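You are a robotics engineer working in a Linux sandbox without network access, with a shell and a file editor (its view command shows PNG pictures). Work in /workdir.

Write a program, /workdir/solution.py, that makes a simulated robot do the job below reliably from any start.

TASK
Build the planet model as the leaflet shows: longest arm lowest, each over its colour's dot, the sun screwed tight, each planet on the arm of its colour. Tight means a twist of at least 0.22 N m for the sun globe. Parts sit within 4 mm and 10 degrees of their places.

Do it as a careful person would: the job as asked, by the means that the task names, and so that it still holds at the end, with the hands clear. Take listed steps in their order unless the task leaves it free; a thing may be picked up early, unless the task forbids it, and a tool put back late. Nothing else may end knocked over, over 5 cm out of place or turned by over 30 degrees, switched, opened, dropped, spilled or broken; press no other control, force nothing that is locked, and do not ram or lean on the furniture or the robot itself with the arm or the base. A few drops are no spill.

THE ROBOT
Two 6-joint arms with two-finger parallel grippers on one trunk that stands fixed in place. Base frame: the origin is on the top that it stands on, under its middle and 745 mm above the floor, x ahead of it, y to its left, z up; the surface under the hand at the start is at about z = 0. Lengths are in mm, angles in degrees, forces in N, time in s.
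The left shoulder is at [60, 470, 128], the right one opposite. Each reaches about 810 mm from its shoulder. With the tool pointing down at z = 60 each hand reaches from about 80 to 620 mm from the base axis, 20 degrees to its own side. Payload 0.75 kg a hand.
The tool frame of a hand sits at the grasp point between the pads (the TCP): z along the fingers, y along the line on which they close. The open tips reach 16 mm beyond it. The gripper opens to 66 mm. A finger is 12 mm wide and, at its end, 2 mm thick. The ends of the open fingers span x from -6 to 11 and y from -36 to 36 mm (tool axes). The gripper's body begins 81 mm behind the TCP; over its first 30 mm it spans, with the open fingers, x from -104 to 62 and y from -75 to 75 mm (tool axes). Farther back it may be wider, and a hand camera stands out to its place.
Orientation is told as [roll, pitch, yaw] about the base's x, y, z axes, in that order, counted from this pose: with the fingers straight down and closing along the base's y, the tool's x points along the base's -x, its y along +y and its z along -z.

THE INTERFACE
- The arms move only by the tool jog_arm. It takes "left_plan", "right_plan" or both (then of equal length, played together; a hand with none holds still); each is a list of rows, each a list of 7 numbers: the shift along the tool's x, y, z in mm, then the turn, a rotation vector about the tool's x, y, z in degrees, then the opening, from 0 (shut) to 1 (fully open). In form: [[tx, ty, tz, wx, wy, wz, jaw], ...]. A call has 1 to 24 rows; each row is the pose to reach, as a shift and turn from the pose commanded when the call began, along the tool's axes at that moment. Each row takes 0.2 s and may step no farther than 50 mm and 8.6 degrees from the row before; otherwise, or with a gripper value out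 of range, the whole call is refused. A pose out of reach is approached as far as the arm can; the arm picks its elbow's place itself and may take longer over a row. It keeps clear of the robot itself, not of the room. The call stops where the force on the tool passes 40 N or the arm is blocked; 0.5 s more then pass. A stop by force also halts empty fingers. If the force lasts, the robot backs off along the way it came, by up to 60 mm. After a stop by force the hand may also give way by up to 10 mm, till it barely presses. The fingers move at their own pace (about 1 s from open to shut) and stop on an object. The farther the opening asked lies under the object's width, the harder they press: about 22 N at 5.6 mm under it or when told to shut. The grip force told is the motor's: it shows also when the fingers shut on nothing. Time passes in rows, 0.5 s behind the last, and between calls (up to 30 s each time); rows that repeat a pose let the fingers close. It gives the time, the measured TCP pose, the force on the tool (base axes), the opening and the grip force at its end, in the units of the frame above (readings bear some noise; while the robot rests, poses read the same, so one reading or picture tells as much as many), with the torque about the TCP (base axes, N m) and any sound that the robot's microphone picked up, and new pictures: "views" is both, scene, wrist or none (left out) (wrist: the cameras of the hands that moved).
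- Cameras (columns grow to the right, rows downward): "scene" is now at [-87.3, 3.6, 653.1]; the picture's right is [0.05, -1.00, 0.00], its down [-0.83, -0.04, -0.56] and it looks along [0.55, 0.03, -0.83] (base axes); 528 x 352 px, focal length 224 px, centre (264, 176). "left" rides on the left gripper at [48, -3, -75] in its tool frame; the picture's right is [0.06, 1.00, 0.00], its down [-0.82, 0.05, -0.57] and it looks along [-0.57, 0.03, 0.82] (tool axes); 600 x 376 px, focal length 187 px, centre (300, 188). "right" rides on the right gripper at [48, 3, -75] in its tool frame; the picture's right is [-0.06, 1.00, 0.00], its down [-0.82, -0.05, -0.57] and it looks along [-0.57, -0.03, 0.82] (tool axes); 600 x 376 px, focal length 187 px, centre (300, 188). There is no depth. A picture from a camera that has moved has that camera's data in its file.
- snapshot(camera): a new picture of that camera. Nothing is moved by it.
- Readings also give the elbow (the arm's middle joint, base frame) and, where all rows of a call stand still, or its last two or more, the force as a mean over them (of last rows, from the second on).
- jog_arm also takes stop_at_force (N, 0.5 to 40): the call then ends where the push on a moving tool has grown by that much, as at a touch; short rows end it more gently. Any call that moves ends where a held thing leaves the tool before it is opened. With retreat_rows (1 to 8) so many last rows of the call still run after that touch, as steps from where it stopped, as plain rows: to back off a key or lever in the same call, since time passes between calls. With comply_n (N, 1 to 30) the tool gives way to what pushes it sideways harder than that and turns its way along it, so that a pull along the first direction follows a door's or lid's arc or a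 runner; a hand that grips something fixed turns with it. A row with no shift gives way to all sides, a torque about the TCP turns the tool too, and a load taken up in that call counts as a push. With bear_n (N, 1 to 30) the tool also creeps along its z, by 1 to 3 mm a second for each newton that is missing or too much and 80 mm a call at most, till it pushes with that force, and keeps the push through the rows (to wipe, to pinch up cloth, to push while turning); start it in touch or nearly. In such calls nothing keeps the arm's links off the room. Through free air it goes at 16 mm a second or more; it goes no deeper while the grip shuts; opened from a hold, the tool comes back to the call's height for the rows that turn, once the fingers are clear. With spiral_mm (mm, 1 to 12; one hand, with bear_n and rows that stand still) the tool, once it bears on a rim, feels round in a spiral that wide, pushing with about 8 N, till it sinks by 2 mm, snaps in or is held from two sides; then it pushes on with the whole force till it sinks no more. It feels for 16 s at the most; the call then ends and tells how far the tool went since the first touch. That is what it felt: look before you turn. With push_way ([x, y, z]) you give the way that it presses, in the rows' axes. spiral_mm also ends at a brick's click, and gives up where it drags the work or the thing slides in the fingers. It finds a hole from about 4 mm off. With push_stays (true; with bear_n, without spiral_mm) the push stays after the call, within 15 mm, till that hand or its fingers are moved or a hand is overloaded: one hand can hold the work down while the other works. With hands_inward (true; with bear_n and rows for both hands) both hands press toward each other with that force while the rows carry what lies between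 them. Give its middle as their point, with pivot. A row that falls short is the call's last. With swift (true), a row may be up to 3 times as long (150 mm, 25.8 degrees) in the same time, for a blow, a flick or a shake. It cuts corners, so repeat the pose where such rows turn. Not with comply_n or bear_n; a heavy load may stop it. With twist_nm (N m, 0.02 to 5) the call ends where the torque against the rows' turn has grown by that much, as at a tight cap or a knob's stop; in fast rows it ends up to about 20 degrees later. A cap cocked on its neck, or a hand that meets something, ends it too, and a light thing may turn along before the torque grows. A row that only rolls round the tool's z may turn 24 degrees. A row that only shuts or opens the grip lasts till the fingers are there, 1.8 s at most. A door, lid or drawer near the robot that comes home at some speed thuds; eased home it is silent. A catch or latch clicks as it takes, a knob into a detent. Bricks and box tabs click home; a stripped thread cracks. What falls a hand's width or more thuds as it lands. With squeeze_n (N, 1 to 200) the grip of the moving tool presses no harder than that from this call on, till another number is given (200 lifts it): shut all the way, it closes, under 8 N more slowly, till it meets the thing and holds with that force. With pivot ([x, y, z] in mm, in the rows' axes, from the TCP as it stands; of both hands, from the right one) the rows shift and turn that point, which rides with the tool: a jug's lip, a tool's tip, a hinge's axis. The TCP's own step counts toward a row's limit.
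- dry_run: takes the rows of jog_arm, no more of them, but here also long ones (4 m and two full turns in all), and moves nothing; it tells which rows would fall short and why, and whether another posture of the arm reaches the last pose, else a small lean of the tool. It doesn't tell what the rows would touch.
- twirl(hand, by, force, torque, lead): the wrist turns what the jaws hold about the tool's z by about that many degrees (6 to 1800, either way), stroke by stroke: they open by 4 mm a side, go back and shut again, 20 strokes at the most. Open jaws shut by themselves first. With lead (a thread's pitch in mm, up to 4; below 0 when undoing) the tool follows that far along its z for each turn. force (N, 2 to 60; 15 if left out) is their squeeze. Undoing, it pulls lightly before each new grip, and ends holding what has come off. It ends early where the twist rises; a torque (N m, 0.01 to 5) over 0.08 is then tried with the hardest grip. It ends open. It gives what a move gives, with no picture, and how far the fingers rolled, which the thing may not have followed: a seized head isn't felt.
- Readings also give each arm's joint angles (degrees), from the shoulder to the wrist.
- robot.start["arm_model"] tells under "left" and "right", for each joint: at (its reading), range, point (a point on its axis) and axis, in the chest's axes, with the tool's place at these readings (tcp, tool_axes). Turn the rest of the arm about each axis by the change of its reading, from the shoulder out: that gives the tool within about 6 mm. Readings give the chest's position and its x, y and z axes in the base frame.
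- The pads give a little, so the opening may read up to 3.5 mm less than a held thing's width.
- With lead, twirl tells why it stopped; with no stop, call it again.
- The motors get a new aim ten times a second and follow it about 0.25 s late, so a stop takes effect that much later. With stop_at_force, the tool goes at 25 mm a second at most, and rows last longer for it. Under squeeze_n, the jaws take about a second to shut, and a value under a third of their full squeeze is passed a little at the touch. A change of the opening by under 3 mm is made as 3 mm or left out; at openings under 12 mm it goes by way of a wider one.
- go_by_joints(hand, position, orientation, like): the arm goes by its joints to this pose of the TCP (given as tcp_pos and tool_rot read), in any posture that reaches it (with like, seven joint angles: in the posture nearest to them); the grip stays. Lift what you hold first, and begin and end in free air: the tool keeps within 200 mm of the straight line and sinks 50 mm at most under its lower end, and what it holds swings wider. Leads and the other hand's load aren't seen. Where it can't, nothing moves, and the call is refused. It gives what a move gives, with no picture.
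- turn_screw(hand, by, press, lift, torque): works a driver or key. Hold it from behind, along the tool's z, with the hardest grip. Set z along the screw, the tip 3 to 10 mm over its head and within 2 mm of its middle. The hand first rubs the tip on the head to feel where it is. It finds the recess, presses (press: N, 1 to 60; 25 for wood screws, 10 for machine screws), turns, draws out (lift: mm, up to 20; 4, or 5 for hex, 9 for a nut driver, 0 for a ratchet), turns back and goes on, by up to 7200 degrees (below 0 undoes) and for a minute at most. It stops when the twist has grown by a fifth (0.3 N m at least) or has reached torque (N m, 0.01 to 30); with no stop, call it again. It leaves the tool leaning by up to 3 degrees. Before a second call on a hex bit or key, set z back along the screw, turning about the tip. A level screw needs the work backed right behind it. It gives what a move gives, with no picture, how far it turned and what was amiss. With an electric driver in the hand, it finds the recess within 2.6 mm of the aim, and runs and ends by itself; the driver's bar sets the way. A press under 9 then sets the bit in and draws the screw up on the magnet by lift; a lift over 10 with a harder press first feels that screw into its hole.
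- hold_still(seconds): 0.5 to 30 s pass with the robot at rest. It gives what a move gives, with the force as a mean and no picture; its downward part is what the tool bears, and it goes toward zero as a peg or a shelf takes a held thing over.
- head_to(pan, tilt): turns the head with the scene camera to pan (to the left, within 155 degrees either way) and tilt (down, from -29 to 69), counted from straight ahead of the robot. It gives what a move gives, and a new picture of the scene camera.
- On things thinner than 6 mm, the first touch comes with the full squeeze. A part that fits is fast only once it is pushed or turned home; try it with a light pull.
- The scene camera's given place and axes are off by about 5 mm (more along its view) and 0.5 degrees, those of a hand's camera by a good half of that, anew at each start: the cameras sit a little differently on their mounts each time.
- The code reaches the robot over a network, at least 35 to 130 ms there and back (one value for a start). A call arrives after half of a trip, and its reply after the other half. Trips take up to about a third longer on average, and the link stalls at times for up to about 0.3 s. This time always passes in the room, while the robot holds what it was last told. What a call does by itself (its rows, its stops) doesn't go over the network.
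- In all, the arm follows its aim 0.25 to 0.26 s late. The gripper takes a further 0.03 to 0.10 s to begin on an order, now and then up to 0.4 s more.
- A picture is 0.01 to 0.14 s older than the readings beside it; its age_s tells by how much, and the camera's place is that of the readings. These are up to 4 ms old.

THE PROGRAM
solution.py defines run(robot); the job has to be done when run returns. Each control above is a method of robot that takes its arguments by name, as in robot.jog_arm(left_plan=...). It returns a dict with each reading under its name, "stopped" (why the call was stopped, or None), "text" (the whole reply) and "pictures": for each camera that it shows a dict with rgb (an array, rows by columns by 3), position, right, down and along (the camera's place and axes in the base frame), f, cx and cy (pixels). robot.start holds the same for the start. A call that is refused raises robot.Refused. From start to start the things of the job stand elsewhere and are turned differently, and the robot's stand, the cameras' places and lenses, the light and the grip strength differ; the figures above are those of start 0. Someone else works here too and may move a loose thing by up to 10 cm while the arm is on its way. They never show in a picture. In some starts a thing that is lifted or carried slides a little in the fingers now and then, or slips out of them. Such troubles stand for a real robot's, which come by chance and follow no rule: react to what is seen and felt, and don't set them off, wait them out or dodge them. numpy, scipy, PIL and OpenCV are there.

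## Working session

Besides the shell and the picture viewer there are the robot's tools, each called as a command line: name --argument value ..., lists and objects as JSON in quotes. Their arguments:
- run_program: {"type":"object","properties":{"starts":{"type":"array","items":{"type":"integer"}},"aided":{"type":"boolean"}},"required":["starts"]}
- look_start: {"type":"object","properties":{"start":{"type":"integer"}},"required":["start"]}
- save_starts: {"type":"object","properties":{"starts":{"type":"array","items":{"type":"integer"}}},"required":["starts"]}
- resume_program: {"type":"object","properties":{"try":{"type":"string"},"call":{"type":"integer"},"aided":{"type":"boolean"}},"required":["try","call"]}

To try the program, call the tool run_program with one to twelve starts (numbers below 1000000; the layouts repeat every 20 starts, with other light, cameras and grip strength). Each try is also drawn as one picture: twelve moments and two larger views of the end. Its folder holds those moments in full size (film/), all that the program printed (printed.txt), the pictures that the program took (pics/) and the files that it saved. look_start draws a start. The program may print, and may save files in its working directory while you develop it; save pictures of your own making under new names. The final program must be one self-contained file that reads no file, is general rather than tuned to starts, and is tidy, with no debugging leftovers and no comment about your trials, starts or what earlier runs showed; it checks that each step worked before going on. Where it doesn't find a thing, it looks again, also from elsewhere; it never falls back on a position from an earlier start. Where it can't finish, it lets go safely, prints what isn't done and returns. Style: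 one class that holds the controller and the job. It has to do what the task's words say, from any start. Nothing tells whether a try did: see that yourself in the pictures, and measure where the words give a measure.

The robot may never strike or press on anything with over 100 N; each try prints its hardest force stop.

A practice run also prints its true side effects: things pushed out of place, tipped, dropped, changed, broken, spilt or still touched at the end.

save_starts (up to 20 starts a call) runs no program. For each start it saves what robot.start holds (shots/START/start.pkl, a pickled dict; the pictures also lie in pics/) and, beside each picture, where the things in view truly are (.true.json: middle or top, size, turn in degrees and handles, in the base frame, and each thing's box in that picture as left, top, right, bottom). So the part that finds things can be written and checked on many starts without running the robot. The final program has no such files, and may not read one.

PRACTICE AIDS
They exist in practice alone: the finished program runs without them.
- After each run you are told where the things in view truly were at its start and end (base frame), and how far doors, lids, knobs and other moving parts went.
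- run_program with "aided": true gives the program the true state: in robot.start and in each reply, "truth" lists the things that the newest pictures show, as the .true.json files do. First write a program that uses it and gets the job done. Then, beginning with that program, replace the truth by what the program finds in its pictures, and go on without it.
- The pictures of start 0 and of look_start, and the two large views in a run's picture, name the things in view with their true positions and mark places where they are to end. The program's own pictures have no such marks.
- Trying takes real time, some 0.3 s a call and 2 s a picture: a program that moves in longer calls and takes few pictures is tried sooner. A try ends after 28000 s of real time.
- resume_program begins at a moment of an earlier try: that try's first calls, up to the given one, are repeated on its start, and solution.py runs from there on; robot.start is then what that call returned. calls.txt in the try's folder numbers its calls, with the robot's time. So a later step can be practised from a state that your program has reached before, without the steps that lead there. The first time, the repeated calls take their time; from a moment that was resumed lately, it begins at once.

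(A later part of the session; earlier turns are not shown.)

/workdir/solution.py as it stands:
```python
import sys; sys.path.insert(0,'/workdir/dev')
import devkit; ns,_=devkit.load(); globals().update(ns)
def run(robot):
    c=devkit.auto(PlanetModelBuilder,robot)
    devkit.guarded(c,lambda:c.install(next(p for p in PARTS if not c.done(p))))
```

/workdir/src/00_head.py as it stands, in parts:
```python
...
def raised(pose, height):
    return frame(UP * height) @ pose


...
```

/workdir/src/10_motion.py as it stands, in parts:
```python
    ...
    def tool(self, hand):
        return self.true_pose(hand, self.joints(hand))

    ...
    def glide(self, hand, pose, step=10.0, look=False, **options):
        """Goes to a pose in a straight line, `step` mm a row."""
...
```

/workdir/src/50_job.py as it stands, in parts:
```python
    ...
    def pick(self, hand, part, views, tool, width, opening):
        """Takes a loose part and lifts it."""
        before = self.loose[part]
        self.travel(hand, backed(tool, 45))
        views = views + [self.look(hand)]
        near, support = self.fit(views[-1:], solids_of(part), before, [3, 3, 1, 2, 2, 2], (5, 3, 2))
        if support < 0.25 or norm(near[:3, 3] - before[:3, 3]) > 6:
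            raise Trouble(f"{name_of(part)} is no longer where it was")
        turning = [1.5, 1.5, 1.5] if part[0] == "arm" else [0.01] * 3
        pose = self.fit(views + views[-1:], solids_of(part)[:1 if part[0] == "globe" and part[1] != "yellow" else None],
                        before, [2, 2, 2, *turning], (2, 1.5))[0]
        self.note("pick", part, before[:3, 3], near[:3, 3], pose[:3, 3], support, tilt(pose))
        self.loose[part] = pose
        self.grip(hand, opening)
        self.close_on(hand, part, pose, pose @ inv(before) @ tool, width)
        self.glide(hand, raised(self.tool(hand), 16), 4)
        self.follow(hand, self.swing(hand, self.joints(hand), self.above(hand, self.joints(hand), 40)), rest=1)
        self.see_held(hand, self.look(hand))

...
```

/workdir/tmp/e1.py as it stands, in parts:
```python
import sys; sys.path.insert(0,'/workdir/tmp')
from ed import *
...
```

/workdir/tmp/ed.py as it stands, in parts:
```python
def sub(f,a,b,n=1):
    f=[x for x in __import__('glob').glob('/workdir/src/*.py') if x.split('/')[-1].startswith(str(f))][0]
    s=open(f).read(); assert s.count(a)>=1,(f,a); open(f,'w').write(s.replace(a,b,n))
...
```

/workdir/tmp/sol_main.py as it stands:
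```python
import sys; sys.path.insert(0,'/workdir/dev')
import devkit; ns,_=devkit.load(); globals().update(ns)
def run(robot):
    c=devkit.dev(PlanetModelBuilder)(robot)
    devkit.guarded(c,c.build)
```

```bash
cd /workdir && cat src/70_globes.py src/80_main.py; cat g.sh lg.sh tmp/ed.py
```

```text
    def socket_of(self, part):
        """The mouth that takes a globe's foot, as a pose in the room, and the solids round it in that pose's frame."""
        arm = ("arm", "grey" if part == SUN else part[1])
        reach, height = ARMS[arm[1]]
        mouth = UP * (POST_TOP - self.seat_of(arm)[2, 3]) if part == SUN else np.array([reach, 0, height])
        solids = solids_of(arm)[5:7] if part == SUN else solids_of(arm)[:3]
        return self.base @ self.seat_of(arm) @ frame(mouth), [(material, corners - mouth, 0) for material, corners, _ in solids]

    def see_socket(self, view, socket, spread):
        """Corrects the pose of the mouth that the held globe is meant for, across the line of sight."""
        part, grip = self.held[view["camera"]]
        solids = screens_of(part, inv(socket) @ view["tool"] @ grip) + self.socket_of(part)[1]
        sight = pointed(socket, unit(socket[:3, 3] - view["pose"][:3, 3]))
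        found, support = self.fit([view], solids, socket, [spread, spread] + [0.01] * 4, (2 * spread + 1, 3, 2, 1.5, 1.2), sight)
        self.note("socket", support, (found[:3, 3] - socket[:3, 3]) @ view["tool"][:3, :3])
        if support > 0.3:
            return found
        if self.update_base(view) > 4:
            raise Trouble("the base has been moved")
        return socket

    def insert_globe(self, hand):
        """Brings the held globe's foot into its mouth; returns the mouth's pose.

        The camera tells least about the foot's distance. Where the foot is blocked, its height tells that.
        """
        part, grip = self.held[hand]
        turn = self.mounting(hand, part, grip, self.reading[hand + "_gripper_width"])[:3, :3]

        def foot():
            return apply(self.held[hand][1], foot_of(part[1]))

        def foot_at(place):
            return frame(place - turn @ foot_of(part[1]), turn) @ inv(self.held[hand][1])

        self.hover(hand, foot_at(self.socket_of(part)[0][:3, 3]), 50)
        view = self.look(hand)
        self.update_base(view, needed=False)
        self.check_held(hand, view, 12)
        socket = self.see_socket(view, self.socket_of(part)[0], 3.0)
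        self.glide(hand, foot_at(socket[:3, 3] + UP * 14), 10)
        depths = np.linspace(-4, 4, 81)
        belief = np.zeros_like(depths)
        for offset in np.vstack([np.zeros((4, 3)), circle(0.9, 0, 4), circle(1.8, 0, 5)]):
            self.glide(hand, foot_at(socket[:3, 3] + UP * 6), 4, rest=1)
            view = self.look(hand)
            self.check_held(hand, view, 12)
            socket = self.see_socket(view, socket, 1.5)
            errors = depths[:, None] * unit(socket[:3, 3] - view["pose"][:3, 3])
            best = np.argmax(belief - 0.5 * (depths / 1.2) ** 2)
            aim = socket[:3, 3] - errors[best] + offset
            left = self.settle(hand, foot_at(aim + UP * 4.5), foot(), 0.25, tries=20)
            self.sink(hand, apply(self.tool(hand), foot())[2] - aim[2] + 6, foot(), 1.5)
            view = self.look(hand)
            socket = self.see_socket(view, socket, 1.0)
            misses = apply(self.see_ball(view, part, view["tool"] @ self.held[hand][1])[0], foot_of(part[1])) - socket[:3, 3] + errors
            ahead = unit(errors[-1] * [1, 1, 0])
            self.note("try", depths[best], left, misses[40] @ ahead, misses[40] @ np.cross(UP, ahead), misses[40, 2], (apply(self.tool(hand), foot()) - aim)[2])
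            if misses[best, 2] < -2.8:
                return frame(-errors[best]) @ socket
            aside = norm(misses[:, :2], axis=1)
            rests = -np.clip((1.05 - aside) / 0.8, 0, 1)
            belief = 0.7 * belief + np.log(np.exp(-0.5 * ((misses[:, 2] - rests) / 0.4) ** 2) * soft(aside - 0.4, 0.2) + 0.01)
            self.sink(hand, -6, foot(), 2.0)
        raise Trouble(f"{name_of(part)} doesn't go into its place")

    def mount_globe(self, hand):
        """Sets the held sun on the stud, or the held planet into its cup, and checks that it stays there."""
        part = self.held[hand][0]
        socket = self.insert_globe(hand)
        foot = apply(self.held[hand][1], foot_of(part[1]))
        for _ in range(0 if part == SUN else 3):
            rest = apply(self.tool(hand), foot)[2] - socket[2, 3] + PEG_LENGTH
            self.note("rest", rest, self.reading[hand + "_force"])
            if rest < 2.5:
                break
            self.sink(hand, rest + 1, foot, 1.5)
        self.let_go(hand)
        seat = frame(socket[:3, 3] + UP * (GLOBES[part[1]] + (8 if part == SUN else 1)))
        pose, support = self.fit([self.look(hand)], solids_of(part)[:-1], seat, [0.5, 0.5, 4, 0.01, 0.01, 0.01], (8, 4, 2, 1.5))
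        self.note("mounted", part, pose[:3, 3] - seat[:3, 3], support)
        if support < 0.35 or norm(pose[:3, 3] - seat[:3, 3]) > (6 if part == SUN else 3.5):
            raise Trouble(f"{name_of(part)} isn't seated")
        self.mark_mounted(part)

    # ------------------------------------------------------------------ screwing the sun on

    def roll(self, hand, angle, **options):
        """Turns the wrist alone, clockwise as seen from above; returns the twist that it then holds."""
        steps = np.linspace(0, angle, int(abs(angle) / 7.5) + 2)[1:]
        self.send(hand, [self.command[hand] + np.eye(6)[5] * step for step in steps], **options)
        return self.reading[hand + "_ft_torque"][2]

    def straddle_sun(self, hand):
        """Puts the open fingers round the sun with the wrist wound back; returns how far the sun is above its seat."""
        def wound_back(centre):
            return frame(centre + UP * 7, tool_turn(azimuth(centre - SHOULDER[hand]) + STROKE / 2, 0))

        self.grip(hand, 64, squeeze_n=200)
        if norm(self.tool(hand)[:3, 3] - self.base[:3, 3] - UP * self.mounted[SUN][2, 3]) > 22:
            self.hover(hand, wound_back(apply(self.base, self.mounted[SUN][:3, 3])), 48)
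            if self.update_base(self.look(hand)) > 5:
                raise Trouble("the base has been moved")
            self.glide(hand, wound_back(apply(self.base, self.mounted[SUN][:3, 3] + UP * 4)), 6)
        self.roll(hand, -STROKE / 2 - self.joints(hand)[5])
        view = self.look(hand)
        self.update_base(view)
        pose, support = self.fit([view], solids_of(SUN)[:1], self.base @ raised(self.mounted[SUN], 2.5), [1, 1, 4, 0.01, 0.01, 0.01], (7, 4, 2, 1.5))
        self.note("sun", (inv(self.base) @ pose)[:3, 3], support)
        if support < 0.4:
            del self.mounted[SUN]
            raise Trouble("the sun isn't on the stud")
        self.settle(hand, wound_back(pose[:3, 3]), (0, 0, 7), 0.6, 1.5, 1.0, 4)
        return (inv(self.base) @ pose)[2, 3] - self.mounted[SUN][2, 3]

    def screw_sun(self, hand):
        """Runs the sun down its thread with a light grip that would slip, then tightens it."""
        gap, stiff, idle = np.inf, False, []
        for _ in range(16):
            before, gap = gap, self.straddle_sun(hand)
            if stiff and gap > 2.5:
                self.roll(hand, STROKE)
                self.grip(hand, 0)
                self.roll(hand, -STROKE)
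                gap, stiff = np.inf, False
            elif stiff or gap > before - 0.3:
                stiff = False
                if self.tighten(hand, np.clip(np.median(idle or [0.08]), 0.03, 0.15)) and self.straddle_sun(hand) < 2.5:
                    self.tight = True
                    return self.let_go(hand)
            else:
                self.grip(hand, 0, squeeze_n=7)
                try:
                    idle += [self.roll(hand, STROKE / 2, twist_nm=0.1) for _ in range(2)]
                except Trouble:
                    stiff = True
        raise Trouble("the sun doesn't get tight")

    def tighten(self, hand, idle):
        """Turns the sun in small steps, bearing down so that the base stays; returns whether it reached its twist.

        `idle` is what the wrist's torque reads while the sun runs freely.
        """
        self.grip(hand, 0)
        self.sink(hand, 8, step=2.0)
        twists, turned, loaded = [0.0], 0.0, 0.0
        while turned < STROKE and loaded < 36 and np.mean(twists[-2:]) < TWIST:
            step = np.clip((TWIST - twists[-1]) * 20, 1.5, 7)
            twists.append(self.roll(hand, step) - idle)
            turned, loaded = turned + step, loaded + step * (twists[-1] > 0.12)
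        self.note("tighten", idle, turned, np.array(twists))
        self.roll(hand, -1.5)
        self.sink(hand, -0.5)
        return np.mean(twists[-2:]) > TWIST - 0.05

    # ------------------------------------------------------------------ the job

    def get_ready(self):
        """Calibrates both hands so that they agree on the base's place, and finds everything on the table."""
        self.base = frame([310, 20, 0])
        for hand in SHOULDER:
            self.take_command(hand)
        for hand in SHOULDER:
            self.park(hand)
        self.find_base()
        surveys, places = {}, {}
        for hand in SHOULDER:
            surveys[hand] = self.survey(hand)
            self.calibrate(hand, self.find_fingertips(surveys[hand]))
            places[hand] = self.base[:2, 3].copy()
            self.park(hand)
        if norm(places["left"] - places["right"]) < 30:
            self.base[:2, 3] = (places["left"] + places["right"]) / 2
            for hand in SHOULDER:
                self.errors[hand][6:8] += self.base[:2, 3] - places[hand]
        for kind, hand in HANDS.items():
            views = surveys.pop(hand)
            self.take_stock(views, [part for part in PARTS if part[0] == kind])
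            board = self.find_arm_board() if kind == "arm" else self.find_globe_board(views)
            if board is not None:
                self.boards[kind] = board
        self.ready = True

    def fetch(self, part):
        """Looks closely at a loose part and takes it, with its usual hand if that can be done."""
        place = self.loose[part][:3, 3]
        for hand in sorted(SHOULDER, key=lambda hand: hand != HANDS[part[0]]):
            if norm(placed(part, self.loose[part])[:, :2] - SHOULDER[hand][:2], axis=1).min() > 660:
                continue
            self.grip(self.use(hand), 66)
            views = self.look_at(hand, np.minimum(place, [np.inf, np.inf, 60]), distance=175 + max(0, place[2] - 60))
            pose = self.locate(part, views, place) if views else None
            if pose is None:
                del self.loose[part]
                raise Trouble(f"{name_of(part)} isn't where it was")
            self.loose[part] = pose
            if self.in_seat(part, pose):
                return self.mark_mounted(part)
            plan = self.plan_pick(hand, part, True) or self.plan_pick(hand, part, False)
            if plan:
                return self.pick(hand, part, views, *plan)
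        raise Trouble(f"there is no way to take {name_of(part)}")

    def well_held(self, hand):
        """Whether the held part can be mounted from its present grip."""
        part, grip = self.held[hand]
        if part[0] == "arm":
            fit = norm(grip[:2, 3]) < 12 and grip[2, 2] < -0.85
        else:
            fit = self.foot_shows(part[1], grip[:3, 2])
        return fit and self.unseen < 2 and self.mounting(hand, part, grip, self.reading[hand + "_gripper_width"]) is not None

    def advance(self, part):
        """One step toward having a part mounted."""
        hand = next(iter(self.held), None)
        if not self.ready:
            self.get_ready()
        elif hand and (self.held[hand][0] != part or not self.lost_base and self.overreach(self.base).max() <= self.leeway
                       and not self.well_held(hand)):
            self.put_down(self.use(hand))
        elif self.lost_base:
            self.look_at_base(self.use(hand or self.hand_for(self.base[:3, 3])))
        elif part in self.mounted:
            self.screw_sun(self.use(self.hand_for(self.base[:3, 3] - [0, 35, 0])))
        elif self.overreach(self.base).max() > self.leeway:
            self.move_base()
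        elif hand is None:
            (self.fetch if part in self.loose else self.search_for)(part)
        else:
            (self.mount_arm if part[0] == "arm" else self.mount_globe)(self.use(hand))

    def recover(self):
        """After a trouble: gets both hands into free air and finds out what they hold."""
        for hand in SHOULDER:
            if hand in self.held and self.held[hand][0] == BASE:
                self.sink(hand, (self.tool(hand) @ self.held[hand][1])[2, 3], step=3.0)
                self.unhold(hand)
            if self.reading[hand + "_gripper_width"] < 4:
                self.unhold(hand)
            if hand not in self.held and self.jaw[hand] == 0:
                self.grip(hand, self.reading[hand + "_gripper_width"] + 10, squeeze_n=200)
            height = self.tool(hand)[2, 3]
            if height < 180:
                self.glide(hand, self.true_pose(hand, self.above(hand, self.joints(hand), max(160 - height, 30))), 8, rest=1)
                self.take_command(hand)
            if hand in self.held:
                self.see_held(hand, self.look(hand))

    def done(self, part):
        return part in self.mounted and (part != SUN or self.tight)

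    def install(self, part):
        """Works on a part until it is mounted, or gives up after too many troubles; returns whether it is done."""
        failures = 0
        for _ in range(30):
            if self.done(part) or failures > 10:
                break
            try:
                if self.trouble:
                    self.recover()
                self.trouble = None
                self.advance(part)
            except (Trouble, self.robot.Refused) as trouble:
                self.trouble, failures = trouble, failures + 1
                self.note("TROUBLE", trouble)
            self.checkpoint(part)
        if not self.done(part):
            print(f"Gave up on {name_of(part)}: {self.trouble}")
        return self.done(part)

    def review(self):
        """Looks the model over from three sides and takes globes that aren't in their places off the list."""
        views = self.look_at(self.use("right"), self.base[:3, 3] + UP * HEX_TOP, (0, 50, -50), 25, 260)
        supports = {part: [] for part in self.mounted if part[0] == "globe"}
        for view in views:
            self.update_base(view)
            for part in supports:
                seat = self.base @ self.mounted[part]
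                pose, support = self.fit([view], solids_of(part)[:-1], seat, [1, 1, 1, 0.01, 0.01, 0.01], (4, 2, 1.5))
                supports[part].append(support * (norm(pose[:3, 3] - seat[:3, 3]) < 5))
        self.note("review", {part[1]: np.round(values, 2).tolist() for part, values in supports.items()})
        for part, values in supports.items():
            if len(values) > 1 and max(values) < 0.15:
                del self.mounted[part]
                self.tight &= part != SUN

    def stand_clear(self):
        """Lays down what a hand still holds and takes both hands away."""
        for _ in range(4):
            try:
                if self.trouble:
                    self.recover()
                for hand in list(self.held):
                    self.put_down(hand)
                for hand in SHOULDER:
                    self.park(hand)
                return
            except (Trouble, self.robot.Refused) as trouble:
                self.trouble = trouble

    def build(self):
        """Does the whole job and tells what is left undone."""
        for _ in range(2):
            if not all(self.install(part) for part in PARTS if part not in PLANETS):
                break
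            if all([self.install(part) for part in PLANETS]):
                try:
                    self.review()
                except (Trouble, self.robot.Refused) as trouble:
                    self.trouble = trouble
            if all(map(self.done, PARTS)):
                break
        self.stand_clear()
        left = [name_of(part) for part in PARTS if not self.done(part)]
        print("Not done: " + ", ".join(left) if left else "The planet model is built.")
#!/bin/bash
# g.sh run from to [exclude] [width]
awk -v a=$2 -v b=$3 '{c=substr($1,3)+0; if(c>=a&&c<=b) print}' /workdir/runs/$1/log.txt | grep -vE "located|STATE|${4:-zzzz}" | sed -E "s/ t[0-9]+ w[0-9]+\]/]/; s/[(),']//g; s/np.float64//g; s/ +/ /g; s/\[ /[/g; s/ \]/]/g" | cut -c1-${5:-140}
#!/bin/bash
# lg.sh run n [grep-v pattern]
tail -n ${2:-20} /workdir/runs/$1/log.txt | grep -v -E "${3:-zzzz}" | sed -E "s/ w[0-9]+\]/]/; s/[(),']//g; s/np.float64//g; s/ +/ /g; s/\[ /[/g" | cut -c1-${4:-150}
def sub(f,a,b,n=1):
    f=[x for x in __import__('glob').glob('/workdir/src/*.py') if x.split('/')[-1].startswith(str(f))][0]
    s=open(f).read(); assert s.count(a)>=1,(f,a); open(f,'w').write(s.replace(a,b,n))
def method(name,new):
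    """replace a method (or delete with '')"""
    import glob,re
    for f in sorted(glob.glob('/workdir/src/*.py')):
        s=open(f).read(); m=re.search(r'(    @staticmethod\n)?    def %s\('%name,s)
        if m:
            e=re.compile(r'\n(    @staticmethod|    def |    # ---)').search(s,m.end()); j=e.start()+1 if e else len(s)
            new=new.strip('\n'); open(f,'w').write(s[:m.start()]+(new+('\n\n' if e else '\n') if new else '')+s[j:]); return
    raise KeyError(name)
```

```bash
cd /workdir && python - <<'E'
import sys; sys.path.insert(0,'/workdir/tmp')
from ed import *
sub(50,"""        self.glide(hand, raised(self.tool(hand), 16), 4)
""","""        on_post = norm(pose[:2, 3] - self.base[:2, 3]) < 8
        self.glide(hand, raised(self.tool(hand), max(16, (POST_TOP + 10 - pose[2, 3]) * on_post)), 4)
""")
E
cp tmp/sol_main.py solution.py; df -h /workdir | tail -1; du -sh runs; free -m
```

```text
/dev/vda        252G  4.5G   77G   6% /
2.7G	runs
               total        used        free      shared  buff/cache   available
Mem:            3984         351        3514          13         345        3633
Swap:              0           0           0
```

run_program --starts '[1,2,3,6,7,8,9,10,16,18]' --aided true

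```text
start 1: the program ran to its end; ended at 1834 s after 1157 calls; force stops 0; side effects: none; picture: runs/035_start1/film.png
truly, at the start (base frame, mm): planet model base middle [284.0, 14.0, 60.0], turned -110.0 degrees; purple planet arm middle [270.0, 298.0, 55.0], turned -2.0 degrees; neptune globe middle [445.0, -184.0, 19.0], turned -119.0 degrees; teal planet arm middle [266.0, 414.0, 50.0], turned -2.0 degrees; uranus globe middle [195.0, -232.0, 18.0], turned 29.0 degrees; yellow planet arm middle [252.0, 241.0, 44.0], turned -2.0 degrees; saturn globe middle [340.0, -315.0, 33.0], turned 180.0 degrees; orange planet arm middle [248.0, 357.0, 39.0], turned -2.0 degrees; jupiter globe middle [459.0, -245.0, 34.0], turned 70.0 degrees; red planet arm middle [414.0, 352.0, 33.0], turned 178.0 degrees; mars globe middle [238.0, -357.0, 23.0], turned 170.0 degrees; blue planet arm middle [417.0, 236.0, 28.0], turned 178.0 degrees; earth globe middle [386.0, -219.0, 25.0], turned -158.0 degrees; white planet arm middle [429.0, 409.0, 22.0], turned 178.0 degrees; venus globe middle [291.0, -371.0, 25.0], turned -154.0 degrees; grey planet arm middle [432.0, 293.0, 17.0], turned 178.0 degrees
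truly, at the end (base frame, mm): planet model base middle [272.0, -16.0, 60.0], turned 149.0 degrees; purple planet arm middle [209.0, 24.0, 65.0], turned 148.0 degrees; neptune globe middle [140.0, 67.0, 121.0], turned -24.0 degrees; teal planet arm middle [330.0, -50.0, 71.0], turned -31.0 degrees; uranus globe middle [392.0, -87.0, 121.0], turned 62.0 degrees; yellow planet arm middle [271.0, -74.0, 76.0], turned -91.0 degrees; saturn globe middle [270.0, -140.0, 124.0], turned -140.0 degrees; orange planet arm middle [273.0, 35.0, 82.0], turned 90.0 degrees; jupiter globe middle [273.0, 93.0, 127.0], turned 98.0 degrees; red planet arm middle [235.0, -37.0, 87.0], turned -151.0 degrees; mars globe middle [192.0, -61.0, 116.0], turned -148.0 degrees; blue planet arm middle [304.0, 2.0, 92.0], turned 29.0 degrees; earth globe middle [341.0, 22.0, 118.0], turned -150.0 degrees; white planet arm middle [247.0, 0.0, 98.0], turned 149.0 degrees; venus globe middle [216.0, 18.0, 118.0], turned -123.0 degrees; grey planet arm middle [292.0, -28.0, 103.0], turned -32.0 degrees
The planet model is built.

start 2: the program ran to its end; ended at 550 s after 509 calls; force stops 0; side effects: none; picture: runs/035_start2/film.png
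truly, at the start (base frame, mm): planet model base middle [311.0, -67.0, 60.0], turned 73.0 degrees; purple planet arm middle [263.0, 249.0, 55.0], turned -4.0 degrees; neptune globe middle [360.0, -309.0, 27.0], turned -7.0 degrees; teal planet arm middle [224.0, 377.0, 50.0], turned -7.0 degrees; uranus globe middle [165.0, -393.0, 20.0], turned 112.0 degrees; yellow planet arm middle [192.0, 200.0, 44.0], turned 172.0 degrees; saturn globe middle [340.0, -365.0, 33.0], turned 180.0 degrees; orange planet arm middle [243.0, 308.0, 39.0], turned -4.0 degrees; jupiter globe middle [440.0, -234.0, 26.0], turned -79.0 degrees; red planet arm middle [341.0, 155.0, 34.0], turned 104.0 degrees; mars globe middle [175.0, -272.0, 7.0], turned 78.0 degrees; blue planet arm middle [436.0, 150.0, 29.0], turned 45.0 degrees; earth globe middle [494.0, -331.0, 17.0], turned -15.0 degrees; white planet arm middle [426.0, 355.0, 22.0], turned 176.0 degrees; venus globe middle [200.0, -318.0, 25.0], turned -64.0 degrees; grey planet arm middle [425.0, 239.0, 17.0], turned 176.0 degrees
truly, at the end (base frame, mm): planet model base middle [264.0, -13.0, 60.0], turned 143.0 degrees; purple planet arm middle [206.0, 34.0, 65.0], turned 142.0 degrees; neptune globe middle [360.0, -309.0, 27.0], turned -7.0 degrees; teal planet arm middle [224.0, 377.0, 50.0], turned -7.0 degrees; uranus globe middle [165.0, -393.0, 20.0], turned 112.0 degrees; yellow planet arm middle [192.0, 200.0, 44.0], turned 172.0 degrees; saturn globe middle [340.0, -365.0, 33.0], turned 180.0 degrees; orange planet arm middle [243.0, 308.0, 39.0], turned -4.0 degrees; jupiter globe middle [440.0, -234.0, 26.0], turned -79.0 degrees; red planet arm middle [341.0, 155.0, 34.0], turned 104.0 degrees; mars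 globe middle [175.0, -272.0, 7.0], turned 78.0 degrees; blue planet arm middle [436.0, 150.0, 29.0], turned 45.0 degrees; earth globe middle [494.0, -331.0, 17.0], turned -15.0 degrees; white planet arm middle [426.0, 355.0, 22.0], turned 176.0 degrees; venus globe middle [200.0, -318.0, 25.0], turned -64.0 degrees; grey planet arm middle [425.0, 239.0, 17.0], turned 176.0 degrees
Gave up on the teal arm: there is no way to take the teal arm
Not done: the teal arm, the yellow arm, the orange arm, the red arm, the blue arm, the white arm, the grey arm, the sun, the grey globe, the white globe, the blue globe, the red globe, the orange globe, the yellow globe, the teal globe, the purple globe

start 3: the program ran to its end; ended at 1656 s after 971 calls; force stops 0; side effects: none; picture: runs/035_start3/film.png
truly, at the start (base frame, mm): planet model base middle [282.0, 113.0, 60.0], turned 89.0 degrees; purple planet arm middle [285.0, 346.0, 55.0], turned 0.0 degrees; neptune globe middle [331.0, -331.0, 27.0], turned 70.0 degrees; teal planet arm middle [277.0, 462.0, 50.0], turned 0.0 degrees; uranus globe middle [274.0, -167.0, 28.0], turned -123.0 degrees; yellow planet arm middle [118.0, 299.0, 36.0], turned 122.0 degrees; saturn globe middle [340.0, -265.0, 33.0], turned 180.0 degrees; orange planet arm middle [261.0, 404.0, 39.0], turned 0.0 degrees; jupiter globe middle [427.0, -215.0, 34.0], turned -77.0 degrees; red planet arm middle [427.0, 404.0, 33.0], turned 180.0 degrees; mars globe middle [174.0, -301.0, 15.0], turned 3.0 degrees; blue planet arm middle [476.0, 258.0, 29.0], turned 122.0 degrees; earth globe middle [376.0, -199.0, 25.0], turned -87.0 degrees; white planet arm middle [440.0, 462.0, 22.0], turned 180.0 degrees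; venus globe middle [274.0, -260.0, 25.0], turned -114.0 degrees; grey planet arm middle [447.0, 346.0, 17.0], turned 180.0 degrees
truly, at the end (base frame, mm): planet model base middle [235.0, -11.0, 60.0], turned 29.0 degrees; purple planet arm middle [299.0, 27.0, 65.0], turned 30.0 degrees; neptune globe middle [370.0, 68.0, 121.0], turned 147.0 degrees; teal planet arm middle [177.0, -43.0, 71.0], turned -151.0 degrees; uranus globe middle [113.0, -79.0, 121.0], turned -95.0 degrees; yellow planet arm middle [185.0, 20.0, 76.0], turned 149.0 degrees; saturn globe middle [129.0, 53.0, 124.0], turned -113.0 degrees; orange planet arm middle [279.0, -37.0, 82.0], turned -31.0 degrees; jupiter globe middle [328.0, -67.0, 127.0], turned 108.0 degrees; red planet arm middle [236.0, 32.0, 87.0], turned 89.0 degrees; mars globe middle [237.0, 81.0, 116.0], turned 30.0 degrees; blue planet arm middle [234.0, -47.0, 92.0], turned -91.0 degrees; earth globe middle [233.0, -90.0, 118.0], turned -48.0 degrees; white planet arm middle [261.0, 4.0, 98.0], turned 29.0 degrees; venus globe middle [292.0, 21.0, 118.0], turned -46.0 degrees; grey planet arm middle [214.0, -22.0, 103.0], turned -152.0 degrees
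The planet model is built.

start 6: the program ran to its end; ended at 1812 s after 1159 calls; force stops 0; side effects: none; picture: runs/035_start6/film.png
truly, at the start (base frame, mm): planet model base middle [344.0, 36.0, 60.0], turned -82.0 degrees; purple planet arm middle [294.0, 362.0, 55.0], turned -3.0 degrees; neptune globe middle [473.0, -202.0, 27.0], turned -146.0 degrees; teal planet arm middle [291.0, 478.0, 50.0], turned -3.0 degrees; uranus globe middle [236.0, -381.0, 28.0], turned 59.0 degrees; yellow planet arm middle [275.0, 305.0, 44.0], turned -3.0 degrees; saturn globe middle [340.0, -265.0, 33.0], turned 180.0 degrees; orange planet arm middle [272.0, 421.0, 39.0], turned -3.0 degrees; jupiter globe middle [354.0, -139.0, 26.0], turned 12.0 degrees; red planet arm middle [438.0, 413.0, 33.0], turned 177.0 degrees; mars globe middle [284.0, -208.0, 23.0], turned 154.0 degrees; blue planet arm middle [392.0, 232.0, 20.0], turned -163.0 degrees; earth globe middle [323.0, -326.0, 25.0], turned -22.0 degrees; white planet arm middle [454.0, 470.0, 22.0], turned 177.0 degrees; venus globe middle [200.0, -302.0, 25.0], turned -77.0 degrees; grey planet arm middle [455.0, 354.0, 17.0], turned 177.0 degrees
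truly, at the end (base frame, mm): planet model base middle [271.0, -11.0, 60.0], turned 147.0 degrees; purple planet arm middle [208.0, 30.0, 65.0], turned 146.0 degrees; neptune globe middle [141.0, 75.0, 121.0], turned -71.0 degrees; teal planet arm middle [327.0, -47.0, 71.0], turned -33.0 degrees; uranus globe middle [388.0, -87.0, 121.0], turned 57.0 degrees; yellow planet arm middle [267.0, -70.0, 76.0], turned -93.0 degrees; saturn globe middle [264.0, -135.0, 124.0], turned -131.0 degrees; orange planet arm middle [272.0, 40.0, 82.0], turned 88.0 degrees; jupiter globe middle [275.0, 97.0, 127.0], turned 125.0 degrees; red planet arm middle [232.0, -31.0, 87.0], turned -153.0 degrees; mars globe middle [188.0, -53.0, 116.0], turned -179.0 degrees; blue planet arm middle [303.0, 5.0, 92.0], turned 27.0 degrees; earth globe middle [341.0, 25.0, 118.0], turned -25.0 degrees; white planet arm middle [246.0, 5.0, 98.0], turned 147.0 degrees; venus globe middle [215.0, 25.0, 118.0], turned -69.0 degrees; grey planet arm middle [290.0, -24.0, 103.0], turned -34.0 degrees
The planet model is built.

start 7: the program ran to its end; ended at 2133 s after 3614 calls; force stops 0; side effects: none; picture: runs/035_start7/film.png
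truly, at the start (base frame, mm): planet model base middle [311.0, -7.0, 60.0], turned 158.0 degrees; purple planet arm middle [285.0, 248.0, 55.0], turned -2.0 degrees; neptune globe middle [403.0, -232.0, 19.0], turned 145.0 degrees; teal planet arm middle [281.0, 364.0, 50.0], turned -2.0 degrees; uranus globe middle [286.0, -271.0, 28.0], turned -104.0 degrees; yellow planet arm middle [267.0, 191.0, 44.0], turned -2.0 degrees; saturn globe middle [340.0, -365.0, 33.0], turned 180.0 degrees; orange planet arm middle [139.0, 260.0, 31.0], turned -93.0 degrees; jupiter globe middle [488.0, -253.0, 34.0], turned 20.0 degrees; red planet arm middle [429.0, 301.0, 33.0], turned 178.0 degrees; mars globe middle [178.0, -441.0, 15.0], turned -29.0 degrees; blue planet arm middle [431.0, 185.0, 28.0], turned 178.0 degrees; earth globe middle [399.0, -324.0, 25.0], turned -83.0 degrees; white planet arm middle [444.0, 359.0, 22.0], turned 178.0 degrees; venus globe middle [265.0, -331.0, 25.0], turned -98.0 degrees; grey planet arm middle [446.0, 243.0, 17.0], turned 178.0 degrees
truly, at the end (base frame, mm): planet model base middle [258.0, -18.0, 60.0], turned 143.0 degrees; purple planet arm middle [199.0, 28.0, 65.0], turned 142.0 degrees; neptune globe middle [135.0, 78.0, 121.0], turned -142.0 degrees; teal planet arm middle [312.0, -58.0, 71.0], turned -37.0 degrees; uranus globe middle [370.0, -102.0, 121.0], turned -101.0 degrees; yellow planet arm middle [252.0, -76.0, 76.0], turned -97.0 degrees; saturn globe middle [244.0, -141.0, 124.0], turned -117.0 degrees; orange planet arm middle [264.0, 33.0, 82.0], turned 83.0 degrees; jupiter globe middle [271.0, 90.0, 127.0], turned 44.0 degrees; red planet arm middle [219.0, -34.0, 87.0], turned -157.0 degrees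; mars globe middle [174.0, -54.0, 116.0], turned 92.0 degrees; blue planet arm middle [292.0, -4.0, 92.0], turned 23.0 degrees; earth globe middle [331.0, 13.0, 118.0], turned -19.0 degrees; white planet arm middle [235.0, 0.0, 98.0], turned 143.0 degrees; venus globe middle [206.0, 22.0, 118.0], turned -75.0 degrees; grey planet arm middle [277.0, -32.0, 103.0], turned -38.0 degrees
Gave up on the red globe: there is no way to take the red globe
The planet model is built.

start 8: the program ran to its end; ended at 1733 s after 1068 calls; force stops 0; side effects: none; picture: runs/035_start8/film.png
truly, at the start (base frame, mm): planet model base middle [326.0, -76.0, 60.0], turned -96.0 degrees; purple planet arm middle [302.0, 247.0, 55.0], turned 0.0 degrees; neptune globe middle [421.0, -314.0, 27.0], turned 131.0 degrees; teal planet arm middle [293.0, 363.0, 50.0], turned 0.0 degrees; uranus globe middle [186.0, -366.0, 20.0], turned 3.0 degrees; yellow planet arm middle [286.0, 188.0, 44.0], turned 0.0 degrees; saturn globe middle [340.0, -365.0, 33.0], turned 180.0 degrees; orange planet arm middle [121.0, 244.0, 31.0], turned -104.0 degrees; jupiter globe middle [488.0, -334.0, 34.0], turned -8.0 degrees; red planet arm middle [443.0, 305.0, 33.0], turned -180.0 degrees; mars globe middle [273.0, -291.0, 23.0], turned -174.0 degrees; blue planet arm middle [451.0, 189.0, 28.0], turned -180.0 degrees; earth globe middle [448.0, -257.0, 25.0], turned -43.0 degrees; white planet arm middle [456.0, 363.0, 22.0], turned -180.0 degrees; venus globe middle [209.0, -310.0, 25.0], turned -132.0 degrees; grey planet arm middle [463.0, 247.0, 17.0], turned -180.0 degrees
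truly, at the end (base frame, mm): planet model base middle [258.0, -15.0, 60.0], turned 140.0 degrees; purple planet arm middle [202.0, 34.0, 65.0], turned 139.0 degrees; neptune globe middle [141.0, 88.0, 121.0], turned -162.0 degrees; teal planet arm middle [309.0, -58.0, 71.0], turned -40.0 degrees; uranus globe middle [365.0, -105.0, 121.0], turned 165.0 degrees; yellow planet arm middle [247.0, -73.0, 76.0], turned -101.0 degrees; saturn globe middle [235.0, -136.0, 124.0], turned -114.0 degrees; orange planet arm middle [267.0, 35.0, 82.0], turned 80.0 degrees; jupiter globe middle [278.0, 91.0, 127.0], turned 24.0 degrees; red planet arm middle [218.0, -29.0, 87.0], turned -161.0 degrees; mars globe middle [171.0, -46.0, 116.0], turned -138.0 degrees; blue planet arm middle [292.0, -3.0, 92.0], turned 19.0 degrees; earth globe middle [333.0, 11.0, 118.0], turned 3.0 degrees; white planet arm middle [236.0, 5.0, 98.0], turned 139.0 degrees; venus globe middle [209.0, 28.0, 118.0], turned -134.0 degrees; grey planet arm middle [276.0, -30.0, 103.0], turned -41.0 degrees
The planet model is built.

start 9: the program ran to its end; ended at 2155 s after 1465 calls; force stops 0; side effects: none; picture: runs/035_start9/film.png
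truly, at the start (base frame, mm): planet model base middle [244.0, -44.0, 60.0], turned -78.0 degrees; purple planet arm middle [104.0, 316.0, 47.0], turned -119.0 degrees; neptune globe middle [390.0, -293.0, 27.0], turned 61.0 degrees; teal planet arm middle [277.0, 362.0, 50.0], turned 0.0 degrees; uranus globe middle [181.0, -400.0, 20.0], turned 15.0 degrees; yellow planet arm middle [269.0, 188.0, 44.0], turned 0.0 degrees; saturn globe middle [369.0, -227.0, 23.0], turned -87.0 degrees; orange planet arm middle [254.0, 262.0, 39.0], turned -153.0 degrees; jupiter globe middle [487.0, -285.0, 34.0], turned -149.0 degrees; red planet arm middle [427.0, 304.0, 33.0], turned 180.0 degrees; mars globe middle [295.0, -470.0, 23.0], turned 84.0 degrees; blue planet arm middle [441.0, 158.0, 29.0], turned 124.0 degrees; earth globe middle [434.0, -323.0, 25.0], turned 6.0 degrees; white planet arm middle [440.0, 362.0, 22.0], turned 180.0 degrees; venus globe middle [261.0, -345.0, 25.0], turned 73.0 degrees; grey planet arm middle [447.0, 246.0, 17.0], turned 180.0 degrees
truly, at the end (base frame, mm): planet model base middle [260.0, -17.0, 60.0], turned 141.0 degrees; purple planet arm middle [204.0, 31.0, 65.0], turned 139.0 degrees; neptune globe middle [142.0, 84.0, 121.0], turned 132.0 degrees; teal planet arm middle [312.0, -60.0, 71.0], turned -39.0 degrees; uranus globe middle [369.0, -106.0, 121.0], turned -115.0 degrees; yellow planet arm middle [251.0, -75.0, 76.0], turned -99.0 degrees; saturn globe middle [240.0, -140.0, 124.0], turned -40.0 degrees; orange planet arm middle [268.0, 33.0, 82.0], turned 81.0 degrees; jupiter globe middle [278.0, 89.0, 127.0], turned -127.0 degrees; red planet arm middle [220.0, -33.0, 87.0], turned -159.0 degrees;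 mars globe middle [174.0, -50.0, 116.0], turned 155.0 degrees; blue planet arm middle [294.0, -5.0, 92.0], turned 21.0 degrees; earth globe middle [334.0, 10.0, 118.0], turned 54.0 degrees; white planet arm middle [237.0, 2.0, 98.0], turned 140.0 degrees; venus globe middle [210.0, 25.0, 118.0], turned 87.0 degrees; grey planet arm middle [278.0, -32.0, 103.0], turned -40.0 degrees
The planet model is built.

start 10: the program ran to its end; ended at 2148 s after 1341 calls; force stops 0; side effects: none; picture: runs/035_start10/film.png
truly, at the start (base frame, mm): planet model base middle [351.0, 14.0, 60.0], turned -104.0 degrees; purple planet arm middle [272.0, 274.0, 55.0], turned 1.0 degrees; neptune globe middle [380.0, -268.0, 27.0], turned 4.0 degrees; teal planet arm middle [117.0, 321.0, 10.0], turned -90.0 degrees; uranus globe middle [170.0, -306.0, 20.0], turned -13.0 degrees; yellow planet arm middle [257.0, 216.0, 44.0], turned 1.0 degrees; saturn globe middle [340.0, -365.0, 33.0], turned 180.0 degrees; orange planet arm middle [247.0, 332.0, 39.0], turned 1.0 degrees; jupiter globe middle [456.0, -303.0, 34.0], turned 63.0 degrees; red planet arm middle [413.0, 334.0, 33.0], turned -179.0 degrees; mars globe middle [164.0, -373.0, 15.0], turned 22.0 degrees; blue planet arm middle [421.0, 218.0, 28.0], turned -179.0 degrees; earth globe middle [340.0, -445.0, 27.0], turned 180.0 degrees; white planet arm middle [426.0, 392.0, 22.0], turned -179.0 degrees; venus globe middle [266.0, -325.0, 25.0], turned 169.0 degrees; grey planet arm middle [434.0, 276.0, 17.0], turned -179.0 degrees
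truly, at the end (base frame, mm): planet model base middle [274.0, -17.0, 60.0], turned 150.0 degrees; purple planet arm middle [210.0, 21.0, 65.0], turned 149.0 degrees; neptune globe middle [141.0, 64.0, 121.0], turned 74.0 degrees; teal planet arm middle [332.0, -51.0, 71.0], turned -30.0 degrees; uranus globe middle [395.0, -87.0, 121.0], turned -153.0 degrees; yellow planet arm middle [274.0, -76.0, 76.0], turned -90.0 degrees; saturn globe middle [273.0, -140.0, 124.0], turned -121.0 degrees; orange planet arm middle [274.0, 34.0, 82.0], turned 90.0 degrees; jupiter globe middle [275.0, 91.0, 127.0], turned 103.0 degrees; red planet arm middle [237.0, -38.0, 87.0], turned -151.0 degrees; mars globe middle [194.0, -62.0, 116.0], turned -159.0 degrees; blue planet arm middle [306.0, 1.0, 92.0], turned 30.0 degrees; earth globe middle [343.0, 22.0, 118.0], turned -82.0 degrees; white planet arm middle [249.0, -2.0, 98.0], turned 149.0 degrees; venus globe middle [218.0, 17.0, 118.0], turned -155.0 degrees; grey planet arm middle [294.0, -29.0, 103.0], turned -31.0 degrees
Gave up on the red globe: the right hand was stopped: out of reach
The planet model is built.

start 16: the program ran to its end; ended at 758 s after 411 calls; force stops 0; side effects: planet arm5 is still touched; picture: runs/035_start16/film.png
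truly, at the start (base frame, mm): planet model base middle [308.0, 67.0, 60.0], turned 65.0 degrees; purple planet arm middle [285.0, 359.0, 55.0], turned -3.0 degrees; neptune globe middle [450.0, -209.0, 27.0], turned -180.0 degrees; teal planet arm middle [283.0, 475.0, 50.0], turned -3.0 degrees; uranus globe middle [271.0, -193.0, 28.0], turned -45.0 degrees; yellow planet arm middle [103.0, 283.0, 36.0], turned -91.0 degrees; saturn globe middle [340.0, -265.0, 33.0], turned 180.0 degrees; orange planet arm middle [264.0, 418.0, 39.0], turned -3.0 degrees; jupiter globe middle [396.0, -162.0, 34.0], turned -45.0 degrees; red planet arm middle [430.0, 410.0, 33.0], turned 177.0 degrees; mars globe middle [148.0, -271.0, 15.0], turned -1.0 degrees; blue planet arm middle [362.0, 249.0, 22.0], turned 177.0 degrees; earth globe middle [395.0, -235.0, 25.0], turned 73.0 degrees; white planet arm middle [446.0, 468.0, 22.0], turned 177.0 degrees; venus globe middle [209.0, -288.0, 25.0], turned 135.0 degrees; grey planet arm middle [473.0, 266.0, 17.0], turned -175.0 degrees
truly, at the end (base frame, mm): planet model base middle [242.0, -25.0, 60.0], turned 26.0 degrees; purple planet arm middle [309.0, 8.0, 65.0], turned 27.0 degrees; neptune globe middle [450.0, -209.0, 27.0], turned -180.0 degrees; teal planet arm middle [181.0, -55.0, 70.0], turned -154.0 degrees; uranus globe middle [271.0, -193.0, 28.0], turned -45.0 degrees; yellow planet arm middle [193.0, 8.0, 76.0], turned 146.0 degrees; saturn globe middle [340.0, -265.0, 33.0], turned 180.0 degrees; orange planet arm middle [284.0, -55.0, 81.0], turned -34.0 degrees; jupiter globe middle [396.0, -162.0, 34.0], turned -45.0 degrees; red planet arm middle [245.0, 18.0, 86.0], turned 86.0 degrees; mars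 globe middle [148.0, -271.0, 15.0], turned -1.0 degrees; blue planet arm middle [369.0, 234.0, 184.0], turned 161.0 degrees; earth globe middle [395.0, -235.0, 25.0], turned 73.0 degrees; white planet arm middle [449.0, 477.0, 22.0], turned 177.0 degrees; venus globe middle [209.0, -288.0, 25.0], turned 135.0 degrees; grey planet arm middle [476.0, 275.0, 17.0], turned -175.0 degrees
Gave up on the blue arm: there is no place to put the blue arm down
Not done: the blue arm, the white arm, the grey arm, the sun, the grey globe, the white globe, the blue globe, the red globe, the orange globe, the yellow globe, the teal globe, the purple globe

start 18: the program ran to its end; ended at 1743 s after 1062 calls; force stops 0; side effects: none; picture: runs/035_start18/film.png
truly, at the start (base frame, mm): planet model base middle [352.0, 25.0, 60.0], turned -80.0 degrees; purple planet arm middle [275.0, 357.0, 55.0], turned 0.0 degrees; neptune globe middle [440.0, -265.0, 29.0], turned 180.0 degrees; teal planet arm middle [268.0, 473.0, 50.0], turned 0.0 degrees; uranus globe middle [299.0, -198.0, 28.0], turned -115.0 degrees; yellow planet arm middle [259.0, 299.0, 44.0], turned 0.0 degrees; saturn globe middle [340.0, -265.0, 33.0], turned 180.0 degrees; orange planet arm middle [252.0, 415.0, 39.0], turned 0.0 degrees; jupiter globe middle [413.0, -212.0, 34.0], turned -110.0 degrees; red planet arm middle [418.0, 414.0, 33.0], turned 180.0 degrees; mars globe middle [173.0, -324.0, 15.0], turned -74.0 degrees; blue planet arm middle [424.0, 298.0, 28.0], turned 180.0 degrees; earth globe middle [507.0, -225.0, 9.0], turned -135.0 degrees; white planet arm middle [431.0, 472.0, 22.0], turned 180.0 degrees; venus globe middle [277.0, -265.0, 25.0], turned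 -117.0 degrees; grey planet arm middle [437.0, 356.0, 17.0], turned 180.0 degrees
truly, at the end (base frame, mm): planet model base middle [264.0, -1.0, 60.0], turned 149.0 degrees; purple planet arm middle [200.0, 38.0, 65.0], turned 149.0 degrees; neptune globe middle [131.0, 80.0, 121.0], turned -95.0 degrees; teal planet arm middle [321.0, -36.0, 71.0], turned -31.0 degrees; uranus globe middle [384.0, -73.0, 121.0], turned -106.0 degrees; yellow planet arm middle [263.0, -60.0, 76.0], turned -91.0 degrees; saturn globe middle [262.0, -125.0, 124.0], turned -128.0 degrees; orange planet arm middle [264.0, 50.0, 82.0], turned 90.0 degrees; jupiter globe middle [265.0, 107.0, 127.0], turned 72.0 degrees; red planet arm middle [226.0, -22.0, 87.0], turned -151.0 degrees; mars globe middle [183.0, -45.0, 116.0], turned 43.0 degrees; blue planet arm middle [296.0, 16.0, 92.0], turned 29.0 degrees; earth globe middle [333.0, 37.0, 118.0], turned -42.0 degrees; white planet arm middle [238.0, 14.0, 98.0], turned 149.0 degrees; venus globe middle [207.0, 33.0, 118.0], turned -108.0 degrees; grey planet arm middle [284.0, -13.0, 103.0], turned -32.0 degrees
The planet model is built.
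```

```bash
cd /workdir && for r in runs/035_*; do echo "== $r"; grep -E "TROUBLE|END" $r/log.txt | sed -E 's/ v[0-9]+ t[0-9]+ w[0-9]+//; s/TROUBLE //' | awk '{k=$0; sub(/^[^ ]+ /,"",k); if(k==p){n++} else {if(n>0)print "   x" n+1; n=0; print; p=k}} END{if(n>0)print "   x" n+1}' | cut -c1-130; grep -h "tighten" $r/log.txt | sed -E 's/.*tighten//; s/ +/ /g' | cut -c1-150; done
```

```text
== runs/035_start1
[c262] the left hand was stopped: stopped in row 3 (left hand): the held thing left the tool; the commanded pose is now the measur
[c770] the grey globe has moved in the fingers
 0.06 14.1 [0. 0.18 0.26 0.28 0.33 0.36]
== runs/035_start10
[c56] the left hand was stopped: stopped in row 13 (left hand): the held thing left the tool; the commanded pose is now the measur
[c648] the sun has moved in the fingers
[c916] the right hand was stopped: out of reach
   x11
 0.06 16.9 [0. 0.15 0.22 0.26 0.3 0.33 0.36]
== runs/035_start16
[c55] the left hand was stopped: stopped in row 6 (left hand): the held thing left the tool; the commanded pose is now the measure
[c342] the fingers missed the blue arm
   x3
[c396] there is no place to put the blue arm down
   x8
== runs/035_start18
[c195] the left hand was stopped: stopped in row 3 (left hand): the held thing left the tool; the commanded pose is now the measur
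[c804] the orange globe has moved in the fingers
[c815] the orange globe isn't where it was
 0.06 12.6 [0. 0.29 0.28 0.3 0.34 0.36]
== runs/035_start2
[c128] there is no way to take the teal arm
   x11
== runs/035_start3
[c803] the orange globe has moved in the fingers
 0.06 12.6 [0. 0.26 0.3 0.3 0.35 0.38]
== runs/035_start6
[c467] the base's dots don't show
[c555] the sun isn't seated
[c909] the orange globe has moved in the fingers
[c920] the orange globe isn't where it was
 0.07 15.5 [0. 0.2 0.24 0.28 0.33 0.33 0.36]
== runs/035_start7
[c79] the base has been moved
[c941] there is no way to take the red globe
   x17
 0.06 24.2 [0. 0.14 0.2 0.26 0.17 0.24 0.27 0.28 0.35 0.32]
== runs/035_start8
[c437] the sun isn't where it was
[c650] the grey globe has moved in the fingers
   x2
[c906] the teal globe has moved in the fingers
[c917] the teal globe isn't where it was
 0.07 10.5 [0. 0.21 0.32 0.35]
== runs/035_start9
[c314] the fingers can't get down to the blue arm
[c541] the sun has moved in the fingers
   x6
[c1203] the yellow globe has moved in the fingers
   x2
 0.08 18.8 [0. 0.18 0.21 0.23 0.24 0.32 0.34 0.36]
```

```bash
cd /workdir && awk '{c=substr($1,3)+0; if(c>=40&&c<=128) print}' runs/035_start2/log.txt | grep -vE "STATE|sighting|peg|globe" | sed -E "s/ t[0-9]+ w[0-9]+\]/]/; s/[(),']//g; s/np.float64//g; s/ +/ /g; s/\[ /[/g; s/ \]/]/g" | cut -c1-130
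```

```text
[c40 v30] base 0.93 [306.55 -71.04 -0.37] 75.32 0.07
[c42 v31] base 0.95 [306.39 -71.35 0.37] 75.38 0.08
[c46 v31] at grip [-0.17 0.2 -0.6]
[c47 v31] gripped base dark 12.0 12 23.1
[c49 v31] base lifted 0.0 [305.62 -73.95 16.74]
[c51 v31] base carried [257.78 -20.58 16.18]
[c56 v32] base 0.95 [258.07 -18.87 -0.65] 144.77 0.06
[c60 v34] located arm purple 0.93 0.77 [182.08 248.31 7.98] 0.45
[c63 v35] pick arm purple [182.08 248.31 7.98] [181.74 248.47 7.91] [181.75 248.37 8.12] 0.9 0.47
[c69 v35] at grip [-0.34 -0.1 -0.34]
[c70 v35] gripped arm purple 23.5 24.2 23.2
[c73 v36] held arm purple [-0.89 0.11 21.05] [0.02 -0. -1.] -150.6 0.92 23.5 0
[c76 v37] base 0.95 [259.58 -17.05 -0.76] 143.32 0.13
[c76 v37] held arm purple [-0.63 0.16 21.63] [-0.04 -0. -1.] -150.77 0.74 23.5 0
[c76 v37] aim [-0.44 1.97 137.27] [-1.25 3.36 1.9]
[c80 v38] base 0.9 [259.65 -17.22 -0.27] 143.41 0.17
[c80 v38] held arm purple [-0.58 0.15 21.52] [-0.04 -0. -1.] -150.91 0.7 23.5 0
[c80 v38] aim [-1.23 -0.63 112.63] [-0.56 -0.65 0.15]
[c83 v38] settled 0.2 [0.2 -0. 109.29]
[c85 v39] base 0.87 [259.93 -17.2 -0.33] 143.4 0.16
[c85 v39] held arm purple [-0.42 0.14 21.21] [-0.05 -0. -1.] -150.95 0.58 23.5 0
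[c85 v39] aim [1.14 0.34 96.72] [-0.37 -0.8 -0.08]
[c87 v39] down [0.66 0.28 5.39] [2.0 -5.5 15.0]
[c88 v39] down [0.43 0.33 5.42] [4.5 -9.4 17.9]
[c89 v39] down [0.33 0.34 4.77] [2.9 -5.1 19.5]
[c93 v40] mounted arm purple [0.23 0.17 0.16] [0.03 -0.07 -0.79] 0.53
[c101 v42] located arm teal 0.95 0.86 [150.38 379.01 8.43] 0.71
[c128 v42] TROUBLE there is no way to take the teal arm
```

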